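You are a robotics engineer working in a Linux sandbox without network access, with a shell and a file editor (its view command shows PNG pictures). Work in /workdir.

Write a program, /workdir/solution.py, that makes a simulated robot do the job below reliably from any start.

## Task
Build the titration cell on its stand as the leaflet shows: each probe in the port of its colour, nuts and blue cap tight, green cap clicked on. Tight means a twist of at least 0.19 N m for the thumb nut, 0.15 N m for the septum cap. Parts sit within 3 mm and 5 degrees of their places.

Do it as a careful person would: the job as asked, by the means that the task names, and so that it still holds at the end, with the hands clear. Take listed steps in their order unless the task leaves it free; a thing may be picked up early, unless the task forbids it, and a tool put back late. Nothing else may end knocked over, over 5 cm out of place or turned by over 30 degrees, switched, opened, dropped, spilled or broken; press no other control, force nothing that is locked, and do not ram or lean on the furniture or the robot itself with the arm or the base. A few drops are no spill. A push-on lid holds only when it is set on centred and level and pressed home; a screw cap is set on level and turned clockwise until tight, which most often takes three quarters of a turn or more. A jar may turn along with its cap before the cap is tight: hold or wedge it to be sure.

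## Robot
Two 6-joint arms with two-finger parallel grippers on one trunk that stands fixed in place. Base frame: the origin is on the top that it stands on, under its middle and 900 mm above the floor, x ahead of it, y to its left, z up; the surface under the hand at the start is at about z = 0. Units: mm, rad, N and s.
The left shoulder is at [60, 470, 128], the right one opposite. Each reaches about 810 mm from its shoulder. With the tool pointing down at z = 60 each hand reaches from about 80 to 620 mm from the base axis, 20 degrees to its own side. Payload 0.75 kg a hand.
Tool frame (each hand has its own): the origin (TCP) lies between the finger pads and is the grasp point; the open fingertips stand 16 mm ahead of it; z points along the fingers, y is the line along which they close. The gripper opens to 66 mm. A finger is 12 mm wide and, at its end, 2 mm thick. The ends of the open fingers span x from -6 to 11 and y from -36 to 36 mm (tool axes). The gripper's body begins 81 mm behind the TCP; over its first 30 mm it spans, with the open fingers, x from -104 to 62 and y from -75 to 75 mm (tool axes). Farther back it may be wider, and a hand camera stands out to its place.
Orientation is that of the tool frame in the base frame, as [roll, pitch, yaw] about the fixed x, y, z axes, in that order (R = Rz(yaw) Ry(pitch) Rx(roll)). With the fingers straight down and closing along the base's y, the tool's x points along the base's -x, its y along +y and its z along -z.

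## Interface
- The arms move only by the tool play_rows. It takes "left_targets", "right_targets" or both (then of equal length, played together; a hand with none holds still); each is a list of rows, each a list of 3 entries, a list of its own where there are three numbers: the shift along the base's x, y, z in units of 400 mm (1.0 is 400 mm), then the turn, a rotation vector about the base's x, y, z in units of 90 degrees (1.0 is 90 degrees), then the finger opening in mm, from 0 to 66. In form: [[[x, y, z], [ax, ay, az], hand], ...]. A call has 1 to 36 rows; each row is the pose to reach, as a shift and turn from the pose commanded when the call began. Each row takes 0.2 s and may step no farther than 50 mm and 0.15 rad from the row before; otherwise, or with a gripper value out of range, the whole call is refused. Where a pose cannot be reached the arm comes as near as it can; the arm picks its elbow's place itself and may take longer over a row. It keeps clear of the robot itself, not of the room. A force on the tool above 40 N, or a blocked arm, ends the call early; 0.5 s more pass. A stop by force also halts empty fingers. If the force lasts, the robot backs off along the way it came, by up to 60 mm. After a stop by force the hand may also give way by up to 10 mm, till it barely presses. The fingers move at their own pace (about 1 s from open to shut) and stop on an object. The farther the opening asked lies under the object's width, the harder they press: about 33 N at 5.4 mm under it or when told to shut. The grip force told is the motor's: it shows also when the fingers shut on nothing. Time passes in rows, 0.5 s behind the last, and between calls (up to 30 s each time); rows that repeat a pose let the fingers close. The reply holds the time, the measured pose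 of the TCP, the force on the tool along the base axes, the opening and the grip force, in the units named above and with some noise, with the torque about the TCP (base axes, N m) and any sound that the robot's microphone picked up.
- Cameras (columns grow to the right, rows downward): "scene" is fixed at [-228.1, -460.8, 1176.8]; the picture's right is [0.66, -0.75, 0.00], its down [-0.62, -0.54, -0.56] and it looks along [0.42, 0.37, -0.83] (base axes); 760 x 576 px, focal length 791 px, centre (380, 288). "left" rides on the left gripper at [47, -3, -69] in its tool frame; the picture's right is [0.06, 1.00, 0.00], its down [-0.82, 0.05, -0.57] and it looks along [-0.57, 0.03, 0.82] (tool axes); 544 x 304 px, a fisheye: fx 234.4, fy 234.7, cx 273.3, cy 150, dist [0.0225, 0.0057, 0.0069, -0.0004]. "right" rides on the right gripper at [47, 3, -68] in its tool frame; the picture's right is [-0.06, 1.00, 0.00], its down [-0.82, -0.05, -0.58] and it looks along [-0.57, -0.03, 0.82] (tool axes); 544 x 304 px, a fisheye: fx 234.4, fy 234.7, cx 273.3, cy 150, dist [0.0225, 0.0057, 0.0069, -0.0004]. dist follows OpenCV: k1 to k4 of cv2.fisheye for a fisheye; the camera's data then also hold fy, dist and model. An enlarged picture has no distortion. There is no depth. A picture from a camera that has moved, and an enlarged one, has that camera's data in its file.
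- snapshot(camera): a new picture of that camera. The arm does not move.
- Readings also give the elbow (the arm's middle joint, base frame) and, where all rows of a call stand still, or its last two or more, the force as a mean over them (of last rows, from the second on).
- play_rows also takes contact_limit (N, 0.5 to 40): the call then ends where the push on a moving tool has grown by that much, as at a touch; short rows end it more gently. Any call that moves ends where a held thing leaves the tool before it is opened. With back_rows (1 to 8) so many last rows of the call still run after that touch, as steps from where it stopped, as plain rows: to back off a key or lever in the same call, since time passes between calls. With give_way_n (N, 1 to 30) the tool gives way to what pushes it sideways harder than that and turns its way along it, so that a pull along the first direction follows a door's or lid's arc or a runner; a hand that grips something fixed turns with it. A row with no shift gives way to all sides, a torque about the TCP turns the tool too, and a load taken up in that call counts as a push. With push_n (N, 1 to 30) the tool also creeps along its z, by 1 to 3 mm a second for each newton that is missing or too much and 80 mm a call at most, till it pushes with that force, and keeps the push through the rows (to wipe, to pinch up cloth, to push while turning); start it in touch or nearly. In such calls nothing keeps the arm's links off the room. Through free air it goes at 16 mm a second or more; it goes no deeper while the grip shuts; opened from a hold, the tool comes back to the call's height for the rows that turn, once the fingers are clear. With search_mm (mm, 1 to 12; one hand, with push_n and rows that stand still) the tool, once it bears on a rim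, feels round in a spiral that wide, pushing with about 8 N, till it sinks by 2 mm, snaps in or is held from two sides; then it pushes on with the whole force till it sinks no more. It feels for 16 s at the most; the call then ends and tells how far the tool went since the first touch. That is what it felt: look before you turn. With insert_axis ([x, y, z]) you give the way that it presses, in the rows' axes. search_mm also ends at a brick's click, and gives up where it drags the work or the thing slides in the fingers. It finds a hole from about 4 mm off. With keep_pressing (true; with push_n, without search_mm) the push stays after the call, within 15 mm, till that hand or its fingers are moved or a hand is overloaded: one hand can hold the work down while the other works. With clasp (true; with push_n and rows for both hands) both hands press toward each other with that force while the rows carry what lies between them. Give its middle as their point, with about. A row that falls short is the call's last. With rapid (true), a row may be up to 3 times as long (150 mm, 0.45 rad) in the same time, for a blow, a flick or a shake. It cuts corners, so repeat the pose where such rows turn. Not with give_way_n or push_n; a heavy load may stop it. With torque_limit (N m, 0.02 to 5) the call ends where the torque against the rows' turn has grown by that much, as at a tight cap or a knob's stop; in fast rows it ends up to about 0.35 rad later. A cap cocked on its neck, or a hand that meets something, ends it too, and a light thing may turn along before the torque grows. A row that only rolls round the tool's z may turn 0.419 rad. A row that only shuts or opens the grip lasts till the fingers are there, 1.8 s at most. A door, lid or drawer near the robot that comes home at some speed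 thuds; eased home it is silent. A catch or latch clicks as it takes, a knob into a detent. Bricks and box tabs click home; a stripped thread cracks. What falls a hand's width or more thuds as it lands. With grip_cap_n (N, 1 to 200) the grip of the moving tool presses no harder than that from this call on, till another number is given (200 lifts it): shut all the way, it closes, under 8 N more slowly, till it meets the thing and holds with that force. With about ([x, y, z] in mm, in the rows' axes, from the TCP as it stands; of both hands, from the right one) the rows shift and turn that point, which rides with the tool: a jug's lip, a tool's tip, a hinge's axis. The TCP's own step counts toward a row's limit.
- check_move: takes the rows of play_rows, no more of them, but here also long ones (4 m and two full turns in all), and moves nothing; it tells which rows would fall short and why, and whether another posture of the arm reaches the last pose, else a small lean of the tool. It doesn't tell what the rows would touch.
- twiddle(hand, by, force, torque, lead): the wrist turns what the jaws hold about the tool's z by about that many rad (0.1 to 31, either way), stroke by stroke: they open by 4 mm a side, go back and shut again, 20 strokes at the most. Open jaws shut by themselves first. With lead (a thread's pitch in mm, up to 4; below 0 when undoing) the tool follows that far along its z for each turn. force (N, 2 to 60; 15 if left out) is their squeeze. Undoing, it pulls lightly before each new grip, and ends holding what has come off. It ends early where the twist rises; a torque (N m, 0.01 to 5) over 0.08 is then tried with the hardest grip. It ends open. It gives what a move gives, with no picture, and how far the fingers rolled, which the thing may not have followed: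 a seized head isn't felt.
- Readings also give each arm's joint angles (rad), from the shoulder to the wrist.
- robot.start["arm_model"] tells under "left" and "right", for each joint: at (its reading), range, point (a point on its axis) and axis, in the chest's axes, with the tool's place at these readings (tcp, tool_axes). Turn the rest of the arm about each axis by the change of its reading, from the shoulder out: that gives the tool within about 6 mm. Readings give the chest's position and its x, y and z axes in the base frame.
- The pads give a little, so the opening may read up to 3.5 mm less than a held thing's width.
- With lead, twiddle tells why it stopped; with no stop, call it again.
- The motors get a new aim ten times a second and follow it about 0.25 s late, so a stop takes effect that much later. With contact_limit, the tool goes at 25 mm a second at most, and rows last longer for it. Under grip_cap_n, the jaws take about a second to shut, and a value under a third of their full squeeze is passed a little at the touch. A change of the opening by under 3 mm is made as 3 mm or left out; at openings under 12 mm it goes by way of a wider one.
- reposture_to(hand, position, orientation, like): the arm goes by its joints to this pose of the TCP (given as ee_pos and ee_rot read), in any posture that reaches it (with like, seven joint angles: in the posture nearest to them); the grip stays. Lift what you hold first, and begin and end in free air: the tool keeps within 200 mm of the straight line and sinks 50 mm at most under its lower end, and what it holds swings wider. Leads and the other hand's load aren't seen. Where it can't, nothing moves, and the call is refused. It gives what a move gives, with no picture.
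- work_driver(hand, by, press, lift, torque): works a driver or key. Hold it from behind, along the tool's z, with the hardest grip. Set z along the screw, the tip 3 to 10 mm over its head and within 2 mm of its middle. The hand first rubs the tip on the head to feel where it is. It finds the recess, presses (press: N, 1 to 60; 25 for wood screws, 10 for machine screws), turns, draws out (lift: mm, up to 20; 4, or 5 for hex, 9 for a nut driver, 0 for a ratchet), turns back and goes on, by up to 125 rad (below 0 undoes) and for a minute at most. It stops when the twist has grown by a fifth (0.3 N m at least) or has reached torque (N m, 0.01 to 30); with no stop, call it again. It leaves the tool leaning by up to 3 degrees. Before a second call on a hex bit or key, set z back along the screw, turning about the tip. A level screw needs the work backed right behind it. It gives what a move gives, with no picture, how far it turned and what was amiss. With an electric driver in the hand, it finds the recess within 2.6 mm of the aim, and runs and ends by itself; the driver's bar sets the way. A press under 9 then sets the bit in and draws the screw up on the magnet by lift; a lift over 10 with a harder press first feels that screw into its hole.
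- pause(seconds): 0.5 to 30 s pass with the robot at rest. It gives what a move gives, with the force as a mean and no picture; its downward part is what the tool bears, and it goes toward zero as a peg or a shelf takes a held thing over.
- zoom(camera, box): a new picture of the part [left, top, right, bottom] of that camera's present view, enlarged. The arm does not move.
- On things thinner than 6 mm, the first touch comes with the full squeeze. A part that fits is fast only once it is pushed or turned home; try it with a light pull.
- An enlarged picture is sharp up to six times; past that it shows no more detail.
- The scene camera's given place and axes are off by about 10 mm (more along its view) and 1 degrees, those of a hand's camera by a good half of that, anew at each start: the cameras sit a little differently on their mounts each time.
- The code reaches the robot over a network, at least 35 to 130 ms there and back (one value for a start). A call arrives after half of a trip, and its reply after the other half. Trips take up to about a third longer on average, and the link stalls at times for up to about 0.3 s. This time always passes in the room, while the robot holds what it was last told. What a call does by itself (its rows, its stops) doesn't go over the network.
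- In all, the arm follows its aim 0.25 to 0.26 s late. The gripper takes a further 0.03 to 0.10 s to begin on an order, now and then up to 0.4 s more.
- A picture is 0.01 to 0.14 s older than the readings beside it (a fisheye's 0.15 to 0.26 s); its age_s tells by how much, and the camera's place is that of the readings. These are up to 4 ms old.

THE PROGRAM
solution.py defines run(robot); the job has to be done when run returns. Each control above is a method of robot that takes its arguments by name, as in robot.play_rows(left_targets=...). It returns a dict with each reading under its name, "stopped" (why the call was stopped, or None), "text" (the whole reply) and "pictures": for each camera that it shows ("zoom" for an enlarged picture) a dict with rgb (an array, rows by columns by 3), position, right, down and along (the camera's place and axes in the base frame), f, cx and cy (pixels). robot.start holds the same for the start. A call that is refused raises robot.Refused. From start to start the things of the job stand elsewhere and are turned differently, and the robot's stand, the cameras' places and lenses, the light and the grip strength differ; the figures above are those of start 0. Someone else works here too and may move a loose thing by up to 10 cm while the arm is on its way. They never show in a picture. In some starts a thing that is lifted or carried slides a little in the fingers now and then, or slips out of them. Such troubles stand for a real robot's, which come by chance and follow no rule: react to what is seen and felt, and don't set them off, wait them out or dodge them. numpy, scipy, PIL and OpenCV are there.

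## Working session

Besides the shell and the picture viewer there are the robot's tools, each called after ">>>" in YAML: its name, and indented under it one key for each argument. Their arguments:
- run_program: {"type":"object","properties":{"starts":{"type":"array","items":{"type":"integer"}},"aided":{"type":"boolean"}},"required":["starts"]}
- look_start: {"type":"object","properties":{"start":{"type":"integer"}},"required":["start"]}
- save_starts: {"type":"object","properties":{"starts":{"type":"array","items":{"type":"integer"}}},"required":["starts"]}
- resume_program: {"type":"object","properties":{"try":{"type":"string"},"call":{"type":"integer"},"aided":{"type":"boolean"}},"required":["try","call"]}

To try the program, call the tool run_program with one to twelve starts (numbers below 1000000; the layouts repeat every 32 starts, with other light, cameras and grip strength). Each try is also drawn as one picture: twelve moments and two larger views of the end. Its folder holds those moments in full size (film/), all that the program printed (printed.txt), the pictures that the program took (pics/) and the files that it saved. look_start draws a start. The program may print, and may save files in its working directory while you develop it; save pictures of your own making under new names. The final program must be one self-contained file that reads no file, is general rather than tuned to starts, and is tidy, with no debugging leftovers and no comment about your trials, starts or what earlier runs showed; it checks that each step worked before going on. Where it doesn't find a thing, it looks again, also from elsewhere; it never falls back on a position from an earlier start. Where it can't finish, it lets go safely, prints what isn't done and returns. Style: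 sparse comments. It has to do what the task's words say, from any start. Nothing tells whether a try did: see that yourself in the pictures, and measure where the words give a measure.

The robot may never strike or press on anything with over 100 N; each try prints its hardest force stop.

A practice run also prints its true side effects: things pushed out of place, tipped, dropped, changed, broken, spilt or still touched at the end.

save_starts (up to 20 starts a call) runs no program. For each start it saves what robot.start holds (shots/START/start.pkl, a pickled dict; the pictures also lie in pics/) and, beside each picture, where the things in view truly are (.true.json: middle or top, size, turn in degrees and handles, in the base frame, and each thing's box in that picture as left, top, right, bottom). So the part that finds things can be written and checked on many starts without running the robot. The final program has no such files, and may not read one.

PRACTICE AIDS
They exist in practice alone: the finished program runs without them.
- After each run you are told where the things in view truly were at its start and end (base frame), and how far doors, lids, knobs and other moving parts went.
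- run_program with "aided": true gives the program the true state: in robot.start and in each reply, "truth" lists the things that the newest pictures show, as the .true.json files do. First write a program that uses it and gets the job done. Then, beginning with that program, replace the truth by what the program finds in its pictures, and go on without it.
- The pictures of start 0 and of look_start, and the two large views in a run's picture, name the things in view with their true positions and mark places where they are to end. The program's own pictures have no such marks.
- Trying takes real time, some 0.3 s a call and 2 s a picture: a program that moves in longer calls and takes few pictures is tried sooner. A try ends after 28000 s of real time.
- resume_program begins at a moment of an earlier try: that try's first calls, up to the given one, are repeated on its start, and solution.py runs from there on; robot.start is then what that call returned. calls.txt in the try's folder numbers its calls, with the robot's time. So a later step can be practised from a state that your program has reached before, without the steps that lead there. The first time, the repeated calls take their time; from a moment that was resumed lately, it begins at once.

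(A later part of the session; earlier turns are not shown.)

>>> run_program:
  starts: [344,345,349,322,323,324,325,326,327,328,329,330]

```text
start 344: the program ran to its end; ended at 1357 s after 756 calls; force stops 0; side effects: none; picture: runs/054_start344/film.png
truly, at the start (base frame, mm): cell stirrer stand middle [317.0, 150.0, 77.0], turned -90.0 degrees; centring ring middle [369.0, 318.0, 8.0], turned 34.0 degrees; glass titration cell middle [216.0, 343.0, 41.0], turned 49.0 degrees; stirring cross middle [241.0, -95.0, 10.0], turned 0.0 degrees; seal ring middle [220.0, 478.0, 6.0], turned -89.0 degrees; cell head middle [385.0, 594.0, 16.0], turned -45.0 degrees; rubber septum middle [457.0, 197.0, 7.0], turned -35.0 degrees; drying tube middle [398.0, -94.0, 101.0], turned -98.0 degrees; platinum electrode middle [384.0, -193.0, 67.0], turned -98.0 degrees; dosing tip middle [391.0, -144.0, 63.0], turned -98.0 degrees; drain tube middle [406.0, -45.0, 63.0], turned -98.0 degrees; thumb nut middle [478.0, -228.0, 9.0], turned -11.0 degrees; thumb nut middle [476.0, 42.0, 9.0], turned -132.0 degrees; thumb nut middle [503.0, -104.0, 9.0], turned 165.0 degrees; septum cap middle [371.0, -292.0, 11.0], turned -138.0 degrees; vent cap middle [306.0, -34.0, 14.0], turned -96.0 degrees
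truly, at the end (base frame, mm): cell stirrer stand middle [317.0, 151.0, 77.0], turned -89.0 degrees; centring ring middle [317.0, 150.0, 46.0], turned 7.0 degrees; glass titration cell middle [318.0, 149.0, 79.0], turned 30.0 degrees; stirring cross middle [319.0, 149.0, 48.0], turned 92.0 degrees; seal ring middle [318.0, 149.0, 119.0], turned -138.0 degrees; cell head middle [329.0, 151.0, 141.0], turned -89.0 degrees; rubber septum middle [317.0, 150.0, 157.0], turned -65.0 degrees; drying tube middle [337.0, 172.0, 166.0], turned -90.0 degrees; platinum electrode middle [337.0, 130.0, 132.0], turned -144.0 degrees; dosing tip middle [295.0, 172.0, 128.0], turned -80.0 degrees; drain tube middle [296.0, 129.0, 128.0], turned -59.0 degrees; thumb nut middle [284.0, 93.0, 147.0], turned -174.0 degrees; thumb nut middle [383.0, 151.0, 148.0], turned -114.0 degrees; thumb nut middle [283.0, 207.0, 148.0], turned -42.0 degrees; septum cap middle [316.0, 151.0, 156.0], turned 89.0 degrees; vent cap middle [337.0, 172.0, 207.0], turned -81.0 degrees
The cell is built.

start 345: the program ran to its end; ended at 1719 s after 941 calls; force stops 0; side effects: none; picture: runs/054_start345/film.png
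truly, at the start (base frame, mm): cell stirrer stand middle [688.0, -159.0, 77.0], turned -165.0 degrees; centring ring middle [471.0, -175.0, 8.0], turned 127.0 degrees; glass titration cell middle [548.0, -359.0, 41.0], turned 19.0 degrees; stirring cross middle [588.0, 232.0, 9.0], turned -78.0 degrees; seal ring middle [729.0, -421.0, 6.0], turned 179.0 degrees; cell head middle [384.0, -430.0, 16.0], turned -102.0 degrees; rubber septum middle [416.0, 75.0, 7.0], turned -180.0 degrees; drying tube middle [480.0, 70.0, 101.0], turned 90.0 degrees; platinum electrode middle [480.0, 170.0, 67.0], turned 90.0 degrees; dosing tip middle [480.0, 120.0, 63.0], turned 90.0 degrees; drain tube middle [480.0, 20.0, 63.0], turned 90.0 degrees; thumb nut middle [422.0, 131.0, 9.0], turned 146.0 degrees; thumb nut middle [414.0, -27.0, 9.0], turned 99.0 degrees; thumb nut middle [705.0, 290.0, 9.0], turned -3.0 degrees; septum cap middle [589.0, 30.0, 15.0], turned 89.0 degrees; vent cap middle [382.0, 241.0, 10.0], turned 102.0 degrees
truly, at the end (base frame, mm): cell stirrer stand middle [479.0, -279.0, 77.0], turned -126.0 degrees; centring ring middle [479.0, -278.0, 46.0], turned 103.0 degrees; glass titration cell middle [479.0, -277.0, 79.0], turned 31.0 degrees; stirring cross middle [481.0, -278.0, 48.0], turned -97.0 degrees; seal ring middle [480.0, -278.0, 119.0], turned -158.0 degrees; cell head middle [489.0, -287.0, 141.0], turned -126.0 degrees; rubber septum middle [479.0, -280.0, 157.0], turned 69.0 degrees; drying tube middle [509.0, -275.0, 166.0], turned 70.0 degrees; platinum electrode middle [483.0, -309.0, 132.0], turned 101.0 degrees; dosing tip middle [474.0, -250.0, 128.0], turned 5.0 degrees; drain tube middle [449.0, -284.0, 128.0], turned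 71.0 degrees; thumb nut middle [486.0, -213.0, 148.0], turned 71.0 degrees; thumb nut middle [532.0, -318.0, 148.0], turned 31.0 degrees; thumb nut middle [419.0, -306.0, 147.0], turned 154.0 degrees; septum cap middle [479.0, -280.0, 156.0], turned 47.0 degrees; vent cap middle [508.0, -275.0, 207.0], turned -84.0 degrees
The cell is built.

start 349: the program ran to its end; ended at 1405 s after 757 calls; force stops 0; side effects: none; picture: runs/054_start349/film.png
truly, at the start (base frame, mm): cell stirrer stand middle [278.0, 149.0, 77.0], turned -95.0 degrees; centring ring middle [455.0, 214.0, 8.0], turned -21.0 degrees; glass titration cell middle [240.0, 357.0, 41.0], turned 175.0 degrees; stirring cross middle [419.0, -253.0, 6.0], turned 125.0 degrees; seal ring middle [236.0, 562.0, 6.0], turned 86.0 degrees; cell head middle [535.0, 411.0, 16.0], turned -124.0 degrees; rubber septum middle [380.0, -146.0, 11.0], turned 40.0 degrees; drying tube middle [431.0, -56.0, 101.0], turned -89.0 degrees; platinum electrode middle [433.0, -156.0, 67.0], turned -89.0 degrees; dosing tip middle [432.0, -106.0, 63.0], turned -89.0 degrees; drain tube middle [431.0, -6.0, 63.0], turned -89.0 degrees; thumb nut middle [144.0, 79.0, 9.0], turned 32.0 degrees; thumb nut middle [120.0, -143.0, 9.0], turned -40.0 degrees; septum cap middle [297.0, -1.0, 15.0], turned 178.0 degrees; vent cap middle [461.0, 111.0, 10.0], turned -112.0 degrees; probe holder middle [352.0, -82.0, 37.0], turned -89.0 degrees
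truly, at the end (base frame, mm): cell stirrer stand middle [277.0, 150.0, 77.0], turned -95.0 degrees; centring ring middle [278.0, 149.0, 46.0], turned -57.0 degrees; glass titration cell middle [278.0, 149.0, 79.0], turned 136.0 degrees; stirring cross middle [280.0, 149.0, 48.0], turned -93.0 degrees; seal ring middle [278.0, 149.0, 119.0], turned 10.0 degrees; cell head middle [289.0, 149.0, 141.0], turned -95.0 degrees; rubber septum middle [276.0, 150.0, 157.0], turned 36.0 degrees; drying tube middle [300.0, 169.0, 166.0], turned -81.0 degrees; platinum electrode middle [295.0, 126.0, 132.0], turned -65.0 degrees; dosing tip middle [257.0, 173.0, 128.0], turned -81.0 degrees; drain tube middle [253.0, 131.0, 128.0], turned -33.0 degrees; thumb nut middle [343.0, 144.0, 148.0], turned 172.0 degrees; thumb nut middle [249.0, 210.0, 148.0], turned 127.0 degrees; thumb nut middle [239.0, 96.0, 147.0], turned -152.0 degrees; septum cap middle [276.0, 150.0, 156.0], turned 157.0 degrees; vent cap middle [300.0, 169.0, 207.0], turned -118.0 degrees
The cell is built.

start 322: the program ran to its end; ended at 1305 s after 701 calls; force stops 0; side effects: none; picture: runs/054_start322/film.png
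truly, at the start (base frame, mm): cell stirrer stand middle [263.0, 71.0, 77.0], turned -101.0 degrees; centring ring middle [405.0, 256.0, 8.0], turned -82.0 degrees; glass titration cell middle [117.0, 260.0, 41.0], turned -178.0 degrees; stirring cross middle [480.0, -227.0, 6.0], turned -135.0 degrees; seal ring middle [252.0, 351.0, 6.0], turned -123.0 degrees; cell head middle [437.0, 438.0, 16.0], turned 10.0 degrees; rubber septum middle [191.0, -193.0, 7.0], turned 87.0 degrees; drying tube middle [420.0, -170.0, 101.0], turned -90.0 degrees; platinum electrode middle [420.0, -270.0, 67.0], turned -90.0 degrees; dosing tip middle [420.0, -220.0, 63.0], turned -90.0 degrees; drain tube middle [420.0, -120.0, 63.0], turned -90.0 degrees; thumb nut middle [492.0, -7.0, 9.0], turned -108.0 degrees; thumb nut middle [263.0, -347.0, 9.0], turned 21.0 degrees; thumb nut middle [173.0, -67.0, 9.0], turned 134.0 degrees; septum cap middle [493.0, 59.0, 11.0], turned 76.0 degrees; vent cap middle [316.0, -79.0, 14.0], turned 53.0 degrees
truly, at the end (base frame, mm): cell stirrer stand middle [264.0, 73.0, 77.0], turned -100.0 degrees; centring ring middle [263.0, 72.0, 46.0], turned -124.0 degrees; glass titration cell middle [264.0, 71.0, 79.0], turned 179.0 degrees; stirring cross middle [265.0, 72.0, 48.0], turned 140.0 degrees; seal ring middle [264.0, 71.0, 119.0], turned -156.0 degrees; cell head middle [275.0, 70.0, 141.0], turned -100.0 degrees; rubber septum middle [263.0, 72.0, 157.0], turned -59.0 degrees; drying tube middle [288.0, 89.0, 166.0], turned -70.0 degrees; platinum electrode middle [280.0, 47.0, 132.0], turned -38.0 degrees; dosing tip middle [246.0, 97.0, 128.0], turned -22.0 degrees; drain tube middle [238.0, 55.0, 128.0], turned -70.0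 degrees; thumb nut middle [329.0, 61.0, 148.0], turned -44.0 degrees; thumb nut middle [221.0, 22.0, 147.0], turned -87.0 degrees; thumb nut middle [241.0, 135.0, 148.0], turned 116.0 degrees; septum cap middle [263.0, 72.0, 156.0], turned 49.0 degrees; vent cap middle [288.0, 89.0, 207.0], turned 25.0 degrees
The cell is built.

start 323: the program ran to its end; ended at 1545 s after 924 calls; force stops 0; side effects: none; picture: runs/054_start323/film.png
truly, at the start (base frame, mm): cell stirrer stand middle [709.0, -124.0, 77.0], turned -100.0 degrees; centring ring middle [390.0, -239.0, 8.0], turned -123.0 degrees; glass titration cell middle [736.0, -300.0, 41.0], turned -177.0 degrees; stirring cross middle [487.0, -179.0, 6.0], turned -105.0 degrees; seal ring middle [583.0, -406.0, 6.0], turned 101.0 degrees; cell head middle [418.0, -394.0, 16.0], turned 174.0 degrees; rubber septum middle [539.0, 89.0, 11.0], turned -127.0 degrees; drying tube middle [482.0, 142.0, 101.0], turned 83.0 degrees; platinum electrode middle [495.0, 241.0, 67.0], turned 83.0 degrees; dosing tip middle [489.0, 192.0, 63.0], turned 83.0 degrees; drain tube middle [476.0, 93.0, 63.0], turned 83.0 degrees; thumb nut middle [553.0, -113.0, 9.0], turned 96.0 degrees; thumb nut middle [377.0, 204.0, 9.0], turned -38.0 degrees; thumb nut middle [461.0, -50.0, 9.0], turned 37.0 degrees; septum cap middle [392.0, -32.0, 11.0], turned 78.0 degrees; vent cap middle [396.0, -109.0, 10.0], turned 50.0 degrees
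truly, at the end (base frame, mm): cell stirrer stand middle [493.0, -400.0, 77.0], turned -103.0 degrees; centring ring middle [494.0, -401.0, 46.0], turned -125.0 degrees; glass titration cell middle [495.0, -402.0, 79.0], turned -10.0 degrees; stirring cross middle [493.0, -402.0, 48.0], turned 167.0 degrees; cell head middle [505.0, -403.0, 141.0], turned -103.0 degrees; rubber septum middle [493.0, -401.0, 157.0], turned -154.0 degrees; drying tube middle [518.0, -385.0, 166.0], turned 50.0 degrees; platinum electrode middle [509.0, -426.0, 132.0], turned 127.0 degrees; dosing tip middle [477.0, -375.0, 128.0], turned 18.0 degrees; drain tube middle [467.0, -416.0, 128.0], turned 36.0 degrees; thumb nut middle [558.0, -414.0, 148.0], turned 128.0 degrees; thumb nut middle [449.0, -449.0, 147.0], turned 101.0 degrees; thumb nut middle [474.0, -337.0, 148.0], turned 40.0 degrees; septum cap middle [493.0, -400.0, 156.0], turned 4.0 degrees; vent cap middle [518.0, -385.0, 207.0], turned 24.0 degrees
The cell is built.

start 324: the program ran to its end; ended at 1667 s after 940 calls; force stops 0; side effects: none; picture: runs/054_start324/film.png
truly, at the start (base frame, mm): cell stirrer stand middle [545.0, -100.0, 77.0], turned 90.0 degrees; centring ring middle [384.0, -143.0, 8.0], turned 30.0 degrees; glass titration cell middle [423.0, -276.0, 41.0], turned 153.0 degrees; stirring cross middle [703.0, 65.0, 6.0], turned -68.0 degrees; seal ring middle [677.0, -423.0, 6.0], turned 115.0 degrees; cell head middle [442.0, -458.0, 16.0], turned 134.0 degrees; rubber septum middle [417.0, -12.0, 7.0], turned 1.0 degrees; drying tube middle [430.0, 120.0, 101.0], turned 90.0 degrees; platinum electrode middle [430.0, 220.0, 67.0], turned 90.0 degrees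; dosing tip middle [430.0, 170.0, 63.0], turned 90.0 degrees; drain tube middle [430.0, 70.0, 63.0], turned 90.0 degrees; thumb nut middle [643.0, -265.0, 9.0], turned -146.0 degrees; thumb nut middle [558.0, 267.0, 13.0], turned -103.0 degrees; thumb nut middle [382.0, 353.0, 9.0], turned -107.0 degrees; septum cap middle [316.0, 136.0, 11.0], turned 75.0 degrees; vent cap middle [356.0, -49.0, 10.0], turned 63.0 degrees
truly, at the end (base frame, mm): cell stirrer stand middle [436.0, -217.0, 77.0], turned 125.0 degrees; centring ring middle [435.0, -218.0, 46.0], turned 36.0 degrees; glass titration cell middle [436.0, -218.0, 79.0], turned 172.0 degrees; stirring cross middle [436.0, -218.0, 48.0], turned -115.0 degrees; seal ring middle [436.0, -217.0, 119.0], turned 104.0 degrees; cell head middle [425.0, -224.0, 141.0], turned 124.0 degrees; drying tube middle [429.0, -246.0, 166.0], turned 65.0 degrees; platinum electrode middle [406.0, -212.0, 132.0], turned 63.0 degrees; dosing tip middle [464.0, -222.0, 128.0], turned 3.0 degrees; drain tube middle [441.0, -187.0, 128.0], turned 97.0 degrees; thumb nut middle [382.0, -254.0, 148.0], turned -62.0 degrees; thumb nut middle [495.0, -245.0, 148.0], turned 96.0 degrees; thumb nut middle [431.0, -151.0, 147.0], turned 163.0 degrees; septum cap middle [435.0, -217.0, 156.0], turned -26.0 degrees; vent cap middle [429.0, -246.0, 207.0], turned -67.0 degrees
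The cell is built.

start 325: the program ran to its end; ended at 1460 s after 778 calls; force stops 0; side effects: none; picture: runs/054_start325/film.png
truly, at the start (base frame, mm): cell stirrer stand middle [293.0, 146.0, 77.0], turned -87.0 degrees; centring ring middle [280.0, 344.0, 8.0], turned -81.0 degrees; glass titration cell middle [123.0, 221.0, 41.0], turned -66.0 degrees; stirring cross middle [65.0, 62.0, 6.0], turned 173.0 degrees; seal ring middle [250.0, 463.0, 6.0], turned 99.0 degrees; cell head middle [470.0, 571.0, 16.0], turned -36.0 degrees; rubber septum middle [117.0, 48.0, 7.0], turned -113.0 degrees; drying tube middle [420.0, -70.0, 101.0], turned -90.0 degrees; platinum electrode middle [420.0, -170.0, 67.0], turned -90.0 degrees; dosing tip middle [420.0, -120.0, 63.0], turned -90.0 degrees; drain tube middle [420.0, -20.0, 63.0], turned -90.0 degrees; thumb nut middle [601.0, -118.0, 9.0], turned 89.0 degrees; thumb nut middle [377.0, -198.0, 13.0], turned -93.0 degrees; septum cap middle [309.0, -289.0, 11.0], turned -33.0 degrees; vent cap middle [450.0, 162.0, 10.0], turned 99.0 degrees; probe holder middle [340.0, -95.0, 37.0], turned -90.0 degrees
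truly, at the end (base frame, mm): cell stirrer stand middle [292.0, 147.0, 77.0], turned -87.0 degrees; centring ring middle [293.0, 147.0, 46.0], turned -131.0 degrees; glass titration cell middle [294.0, 146.0, 79.0], turned -64.0 degrees; seal ring middle [293.0, 146.0, 119.0], turned 64.0 degrees; cell head middle [304.0, 147.0, 141.0], turned -88.0 degrees; drying tube middle [312.0, 169.0, 166.0], turned -87.0 degrees; platinum electrode middle [314.0, 126.0, 132.0], turned -56.0 degrees; dosing tip middle [270.0, 167.0, 128.0], turned -87.0 degrees; drain tube middle [272.0, 125.0, 128.0], turned -169.0 degrees; thumb nut middle [262.0, 88.0, 147.0], turned 34.0 degrees; thumb nut middle [358.0, 150.0, 148.0], turned -128.0 degrees; thumb nut middle [257.0, 202.0, 148.0], turned 51.0 degrees; septum cap middle [292.0, 146.0, 156.0], turned 105.0 degrees; vent cap middle [312.0, 168.0, 207.0], turned 103.0 degrees
The cell is built.

start 326: the program ran to its end; ended at 1256 s after 732 calls; force stops 0; side effects: none; picture: runs/054_start326/film.png
truly, at the start (base frame, mm): cell stirrer stand middle [305.0, 150.0, 77.0], turned -90.0 degrees; centring ring middle [486.0, 228.0, 8.0], turned 145.0 degrees; glass titration cell middle [172.0, 347.0, 41.0], turned 89.0 degrees; stirring cross middle [341.0, -199.0, 10.0], turned 69.0 degrees; seal ring middle [281.0, 564.0, 6.0], turned -20.0 degrees; cell head middle [454.0, 439.0, 16.0], turned -85.0 degrees; rubber septum middle [329.0, -122.0, 11.0], turned -134.0 degrees; drying tube middle [420.0, -70.0, 101.0], turned -90.0 degrees; platinum electrode middle [420.0, -170.0, 67.0], turned -90.0 degrees; dosing tip middle [420.0, -120.0, 63.0], turned -90.0 degrees; drain tube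 middle [420.0, -20.0, 63.0], turned -90.0 degrees; thumb nut middle [320.0, 302.0, 9.0], turned -142.0 degrees; thumb nut middle [231.0, -160.0, 13.0], turned 73.0 degrees; thumb nut middle [367.0, 4.0, 13.0], turned 34.0 degrees; septum cap middle [507.0, -85.0, 11.0], turned 49.0 degrees; vent cap middle [296.0, -302.0, 10.0], turned -118.0 degrees
truly, at the end (base frame, mm): cell stirrer stand middle [305.0, 151.0, 77.0], turned -90.0 degrees; centring ring middle [305.0, 152.0, 46.0], turned 114.0 degrees; glass titration cell middle [305.0, 151.0, 79.0], turned 70.0 degrees; stirring cross middle [306.0, 152.0, 48.0], turned 180.0 degrees; seal ring middle [305.0, 150.0, 119.0], turned -177.0 degrees; cell head middle [318.0, 151.0, 141.0], turned -90.0 degrees; rubber septum middle [305.0, 151.0, 157.0], turned -119.0 degrees; drying tube middle [326.0, 173.0, 166.0], turned -74.0 degrees; platinum electrode middle [327.0, 130.0, 132.0], turned 46.0 degrees; dosing tip middle [284.0, 172.0, 128.0], turned -90.0 degrees; drain tube middle [284.0, 130.0, 128.0], turned -12.0 degrees; thumb nut middle [272.0, 208.0, 148.0], turned -81.0 degrees; thumb nut middle [273.0, 94.0, 147.0], turned -28.0 degrees; thumb nut middle [371.0, 151.0, 148.0], turned 25.0 degrees; septum cap middle [305.0, 151.0, 156.0], turned -5.0 degrees; vent cap middle [326.0, 173.0, 207.0], turned -42.0 degrees
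The cell is built.

start 327: the program ran to its end; ended at 1485 s after 804 calls; force stops 0; side effects: none; picture: runs/054_start327/film.png
truly, at the start (base frame, mm): cell stirrer stand middle [286.0, -42.0, 77.0], turned -177.0 degrees; centring ring middle [473.0, -64.0, 8.0], turned 98.0 degrees; glass titration cell middle [236.0, 148.0, 41.0], turned 94.0 degrees; stirring cross middle [628.0, -345.0, 6.0], turned -140.0 degrees; seal ring middle [97.0, 304.0, 6.0], turned -105.0 degrees; cell head middle [544.0, 295.0, 16.0], turned -17.0 degrees; rubber septum middle [415.0, 42.0, 7.0], turned 147.0 degrees; drying tube middle [427.0, -276.0, 101.0], turned -91.0 degrees; platinum electrode middle [425.0, -376.0, 67.0], turned -91.0 degrees; dosing tip middle [426.0, -326.0, 63.0], turned -91.0 degrees; thumb nut middle [227.0, -409.0, 9.0], turned -85.0 degrees; thumb nut middle [87.0, -328.0, 9.0], turned 76.0 degrees; thumb nut middle [55.0, -185.0, 9.0], turned -60.0 degrees; septum cap middle [330.0, -217.0, 15.0], turned 20.0 degrees; vent cap middle [179.0, -170.0, 10.0], turned 79.0 degrees; probe holder middle [346.0, -299.0, 37.0], turned -91.0 degrees
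truly, at the end (base frame, mm): cell stirrer stand middle [240.0, 29.0, 77.0], turned 157.0 degrees; centring ring middle [241.0, 29.0, 46.0], turned 124.0 degrees; glass titration cell middle [241.0, 28.0, 79.0], turned 104.0 degrees; seal ring middle [240.0, 29.0, 119.0], turned -150.0 degrees; cell head middle [235.0, 18.0, 141.0], turned 157.0 degrees; rubber septum middle [240.0, 29.0, 157.0], turned 124.0 degrees; drying tube middle [251.0, 2.0, 166.0], turned 37.0 degrees; platinum electrode middle [212.0, 18.0, 132.0], turned -39.0 degrees; dosing tip middle [268.0, 40.0, 128.0], turned -89.0 degrees; drain tube middle [229.0, 57.0, 128.0], turned -20.0 degrees; thumb nut middle [200.0, 82.0, 147.0], turned 26.0 degrees; thumb nut middle [306.0, 37.0, 148.0], turned -36.0 degrees; thumb nut middle [215.0, -32.0, 148.0], turned -157.0 degrees; septum cap middle [240.0, 29.0, 156.0], turned 12.0 degrees; vent cap middle [251.0, 2.0, 207.0], turned 70.0 degrees
The cell is built.

start 328: the program ran to its end; ended at 954 s after 587 calls; force stops 0; side effects: none; picture: runs/054_start328/film.png
truly, at the start (base frame, mm): cell stirrer stand middle [180.0, 132.0, 77.0], turned 87.0 degrees; centring ring middle [466.0, 238.0, 8.0], turned -153.0 degrees; glass titration cell middle [275.0, 350.0, 41.0], turned -100.0 degrees; stirring cross middle [355.0, 181.0, 6.0], turned -124.0 degrees; seal ring middle [219.0, 502.0, 6.0], turned 140.0 degrees; cell head middle [444.0, 431.0, 16.0], turned -50.0 degrees; rubber septum middle [281.0, 256.0, 7.0], turned -135.0 degrees; drying tube middle [420.0, -70.0, 101.0], turned -90.0 degrees; platinum electrode middle [420.0, -170.0, 67.0], turned -90.0 degrees; dosing tip middle [420.0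, -120.0, 63.0], turned -90.0 degrees; drain tube middle [420.0, -20.0, 63.0], turned -90.0 degrees; thumb nut middle [284.0, -9.0, 13.0], turned -112.0 degrees; thumb nut middle [184.0, -71.0, 9.0], turned -78.0 degrees; thumb nut middle [251.0, -263.0, 9.0], turned -109.0 degrees; septum cap middle [499.0, 60.0, 11.0], turned -3.0 degrees; vent cap middle [540.0, -72.0, 10.0], turned 133.0 degrees
truly, at the end (base frame, mm): cell stirrer stand middle [230.0, 210.0, 77.0], turned 86.0 degrees; centring ring middle [230.0, 209.0, 46.0], turned -126.0 degrees; glass titration cell middle [230.0, 209.0, 79.0], turned -125.0 degrees; stirring cross middle [231.0, 208.0, 48.0], turned -154.0 degrees; seal ring middle [230.0, 210.0, 119.0], turned 31.0 degrees; cell head middle [218.0, 210.0, 141.0], turned 86.0 degrees; rubber septum middle [291.0, 371.0, 7.0], turned -106.0 degrees; drying tube middle [420.0, -70.0, 101.0], turned -90.0 degrees; platinum electrode middle [420.0, -170.0, 67.0], turned -90.0 degrees; dosing tip middle [420.0, -120.0, 63.0], turned -90.0 degrees; drain tube middle [420.0, -20.0, 63.0], turned -90.0 degrees; thumb nut middle [164.0, 214.0, 148.0], turned 49.0 degrees; thumb nut middle [259.0, 151.0, 148.0], turned 144.0 degrees; thumb nut middle [251.0, -263.0, 9.0], turned -109.0 degrees; septum cap middle [499.0, 60.0, 11.0], turned -3.0 degrees; vent cap middle [540.0, -72.0, 10.0], turned 133.0 degrees
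  return _methods._mean(a, axis=axis, dtype=dtype,
  ret = um.true_divide(
Stopped: the fingers missed the nut
Not done: nut, nut, nut, septum, blue cap, drain tube, dosing tip, electrode, drying tube, green cap

start 329: the program ran to its end; ended at 1354 s after 769 calls; force stops 0; side effects: none; picture: runs/054_start329/film.png
truly, at the start (base frame, mm): cell stirrer stand middle [333.0, 141.0, 77.0], turned -89.0 degrees; centring ring middle [486.0, 177.0, 8.0], turned -5.0 degrees; glass titration cell middle [245.0, 340.0, 41.0], turned -67.0 degrees; stirring cross middle [274.0, -185.0, 10.0], turned 5.0 degrees; seal ring middle [213.0, 528.0, 6.0], turned 110.0 degrees; cell head middle [461.0, 489.0, 16.0], turned -41.0 degrees; rubber septum middle [175.0, -80.0, 7.0], turned -116.0 degrees; drying tube middle [420.0, -70.0, 101.0], turned -90.0 degrees; platinum electrode middle [420.0, -170.0, 67.0], turned -90.0 degrees; dosing tip middle [420.0, -120.0, 63.0], turned -90.0 degrees; thumb nut middle [345.0, -17.0, 13.0], turned -36.0 degrees; thumb nut middle [143.0, -130.0, 9.0], turned -173.0 degrees; thumb nut middle [382.0, -139.0, 13.0], turned 113.0 degrees; septum cap middle [510.0, 77.0, 11.0], turned 87.0 degrees; vent cap middle [549.0, -123.0, 10.0], turned -123.0 degrees; probe holder middle [340.0, -95.0, 37.0], turned -90.0 degrees
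truly, at the end (base frame, mm): cell stirrer stand middle [333.0, 141.0, 77.0], turned -89.0 degrees; centring ring middle [334.0, 141.0, 46.0], turned -37.0 degrees; glass titration cell middle [335.0, 141.0, 79.0], turned -105.0 degrees; stirring cross middle [335.0, 140.0, 48.0], turned -88.0 degrees; seal ring middle [335.0, 140.0, 119.0], turned 33.0 degrees; cell head middle [345.0, 141.0, 141.0], turned -89.0 degrees; rubber septum middle [332.0, 141.0, 157.0], turned -56.0 degrees; drying tube middle [354.0, 163.0, 166.0], turned -75.0 degrees; platinum electrode middle [354.0, 120.0, 132.0], turned 47.0 degrees; dosing tip middle [311.0, 162.0, 128.0], turned -76.0 degrees; drain tube middle [311.0, 120.0, 128.0], turned -13.0 degrees; thumb nut middle [399.0, 142.0, 148.0], turned -165.0 degrees; thumb nut middle [301.0, 83.0, 147.0], turned 34.0 degrees; thumb nut middle [299.0, 197.0, 148.0], turned -98.0 degrees; septum cap middle [333.0, 141.0, 156.0], turned 74.0 degrees; vent cap middle [354.0, 162.0, 207.0], turned -18.0 degrees
The cell is built.

start 330: the program ran to its end; ended at 1283 s after 712 calls; force stops 0; side effects: none; picture: runs/054_start330/film.png
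truly, at the start (base frame, mm): cell stirrer stand middle [305.0, -50.0, 77.0], turned -90.0 degrees; centring ring middle [473.0, -88.0, 8.0], turned -63.0 degrees; glass titration cell middle [206.0, 121.0, 41.0], turned -41.0 degrees; stirring cross middle [158.0, -129.0, 6.0], turned -146.0 degrees; seal ring middle [174.0, 321.0, 6.0], turned 56.0 degrees; cell head middle [416.0, 334.0, 16.0], turned 90.0 degrees; rubber septum middle [412.0, 144.0, 7.0], turned -44.0 degrees; drying tube middle [410.0, -284.0, 101.0], turned -85.0 degrees; platinum electrode middle [419.0, -383.0, 67.0], turned -85.0 degrees; dosing tip middle [414.0, -334.0, 63.0], turned -85.0 degrees; drain tube middle [405.0, -234.0, 63.0], turned -85.0 degrees; thumb nut middle [494.0, -287.0, 9.0], turned -180.0 degrees; thumb nut middle [548.0, -351.0, 9.0], turned 174.0 degrees; thumb nut middle [239.0, -297.0, 13.0], turned 32.0 degrees; septum cap middle [141.0, -213.0, 11.0], turned -35.0 degrees; vent cap middle [362.0, -394.0, 14.0], turned 82.0 degrees
truly, at the end (base frame, mm): cell stirrer stand middle [286.0, -78.0, 77.0], turned -93.0 degrees; centring ring middle [287.0, -79.0, 46.0], turned -50.0 degrees; glass titration cell middle [288.0, -80.0, 79.0], turned -21.0 degrees; stirring cross middle [287.0, -81.0, 48.0], turned 86.0 degrees; seal ring middle [288.0, -81.0, 119.0], turned 10.0 degrees; cell head middle [298.0, -79.0, 141.0], turned -94.0 degrees; rubber septum middle [286.0, -78.0, 157.0], turned -64.0 degrees; drying tube middle [308.0, -59.0, 166.0], turned -49.0 degrees; platinum electrode middle [306.0, -101.0, 132.0], turned 11.0 degrees; dosing tip middle [266.0, -56.0, 128.0], turned 42.0 degrees; drain tube middle [264.0, -98.0, 128.0], turned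 -63.0 degrees; thumb nut middle [257.0, -19.0, 148.0], turned -71.0 degrees; thumb nut middle [250.0, -134.0, 147.0], turned 35.0 degrees; thumb nut middle [352.0, -82.0, 148.0], turned 28.0 degrees; septum cap middle [286.0, -78.0, 156.0], turned -117.0 degrees; vent cap middle [308.0, -59.0, 207.0], turned 120.0 degrees
The cell is built.
```

```bash
cd /workdir; ls runs/054_start328; ls runs/054_start328/pics | wc -l; tail -130 runs/054_start328/calls.txt | cut -c1-150 | awk 'NR%1==0' | head -140; cat dev/crops.py
```

```text
calls.txt
film
film.png
pics
printed.txt
solution.py
442
458 805.6 s zoom
459 806.1 s zoom
460 806.5 s zoom
461 807.0 s zoom
462 808.9 s play_rows
463 809.0 s zoom
464 809.5 s zoom
465 810.0 s zoom
466 810.5 s zoom
467 812.1 s play_rows
468 813.4 s play_rows
469 814.4 s play_rows
470 815.8 s play_rows
471 817.2 s play_rows
472 820.4 s play_rows
473 825.0 s play_rows
474 827.7 s play_rows
475 827.8 s zoom
476 828.3 s zoom
477 828.8 s zoom
478 829.1 s zoom
479 831.0 s play_rows
480 831.1 s zoom
481 831.6 s zoom
482 832.1 s zoom
483 832.5 s zoom
484 834.2 s play_rows
485 835.4 s play_rows
486 836.6 s play_rows
487 837.6 s play_rows
488 839.1 s play_rows
489 840.5 s play_rows
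490 843.6 s play_rows
491 845.5 s play_rows
492 845.6 s zoom
493 846.1 s zoom
494 846.6 s zoom
495 847.0 s zoom
496 848.9 s play_rows
497 849.0 s zoom
498 849.4 s zoom
499 849.9 s zoom
500 850.2 s zoom
501 851.9 s play_rows
502 853.1 s play_rows
503 854.1 s play_rows
504 855.6 s play_rows
505 857.0 s play_rows
506 860.1 s play_rows
507 861.9 s play_rows
508 862.0 s zoom
509 862.6 s zoom
510 863.1 s zoom
511 863.5 s zoom
512 865.4 s play_rows
513 865.5 s zoom
514 866.0 s zoom
515 866.4 s zoom
516 866.7 s zoom
517 868.4 s play_rows
518 869.7 s play_rows
519 870.9 s play_rows
520 872.1 s play_rows
521 873.1 s play_rows
522 874.5 s play_rows
523 876.0 s play_rows
524 879.1 s play_rows
525 881.3 s play_rows
526 881.6 s zoom
527 882.2 s zoom
528 882.6 s zoom
529 883.0 s zoom
530 884.9 s play_rows
531 885.0 s zoom
532 885.5 s zoom
533 886.0 s zoom
534 886.3 s zoom
535 888.0 s play_rows
536 889.0 s play_rows
537 890.9 s play_rows
538 892.3 s play_rows
539 895.4 s play_rows
540 897.2 s play_rows
541 897.3 s zoom
542 897.8 s zoom
543 898.3 s zoom
544 898.7 s zoom
545 900.6 s play_rows
546 900.7 s zoom
547 901.1 s zoom
548 901.7 s zoom
549 902.0 s zoom
550 903.8 s play_rows
551 904.9 s play_rows
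552 906.3 s play_rows
553 907.7 s play_rows
554 910.8 s play_rows
555 912.9 s play_rows
556 913.0 s zoom
557 913.5 s zoom
558 914.0 s zoom
559 914.4 s zoom
560 916.3 s play_rows
561 916.4 s zoom
562 916.9 s zoom
563 917.3 s zoom
564 917.7 s zoom
565 919.4 s play_rows
566 920.4 s play_rows
567 921.8 s play_rows
568 923.3 s play_rows
569 926.4 s play_rows
570 928.2 s play_rows
571 928.4 s zoom
572 928.8 s zoom
573 929.3 s zoom
574 929.7 s zoom
575 931.6 s play_rows
576 931.7 s zoom
577 932.2 s zoom
578 932.6 s zoom
579 933.0 s zoom
580 934.7 s play_rows
581 935.7 s play_rows
582 937.1 s play_rows
583 938.6 s play_rows
584 941.4 s play_rows
585 946.5 s play_rows
586 950.7 s play_rows
587 954.1 s play_rows
"""crops.py RUN x y z [from to] : crops round a point of all pictures of a run that show it."""
import json,glob,cv2,sys,numpy as np
run=sys.argv[1]; P=np.array(sys.argv[2:5],float); a,b=map(int,sys.argv[5:7]); size=float(sys.argv[7]) if len(sys.argv)>7 else 45
out=[]
for f in sorted(glob.glob('/workdir/runs/%s/pics/*_zoom.json'%run),key=lambda f:int(f.split('/')[-1].split('_')[0])):
    n=int(f.split('/')[-1].split('_')[0])
    if not a<=n<=b: continue
    d=json.load(open(f)); R=np.array([d['right'],d['down'],d['along']]); p=R@(P-d['position'])
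    if p[2]<20: continue
    uv=p[:2]/p[2]*d['f']+[d['cx'],d['cy']]; im=cv2.imread(f[:-4]+'png'); r=size*d['f']/p[2]
    if not(0<uv[0]<im.shape[1] and 0<uv[1]<im.shape[0]): continue
    s=100/r; M=np.array([[s,0,100-s*uv[0]],[0,s,100-s*uv[1]]]); c=cv2.warpAffine(im,M,(200,200),flags=cv2.INTER_CUBIC)
    cv2.putText(c,'%d %.0f'%(n,p[2]),(2,14),0,.5,(0,255,255),1); out.append(c)
out=out[:48]; out+=[np.zeros((200,200,3),np.uint8)]*(-len(out)%8)
cv2.imwrite(sys.argv[8] if len(sys.argv)>8 else '/workdir/tmp/m.png',np.vstack([np.hstack(out[i:i+8]) for i in range(0,len(out),8)])); print(len(out))
```

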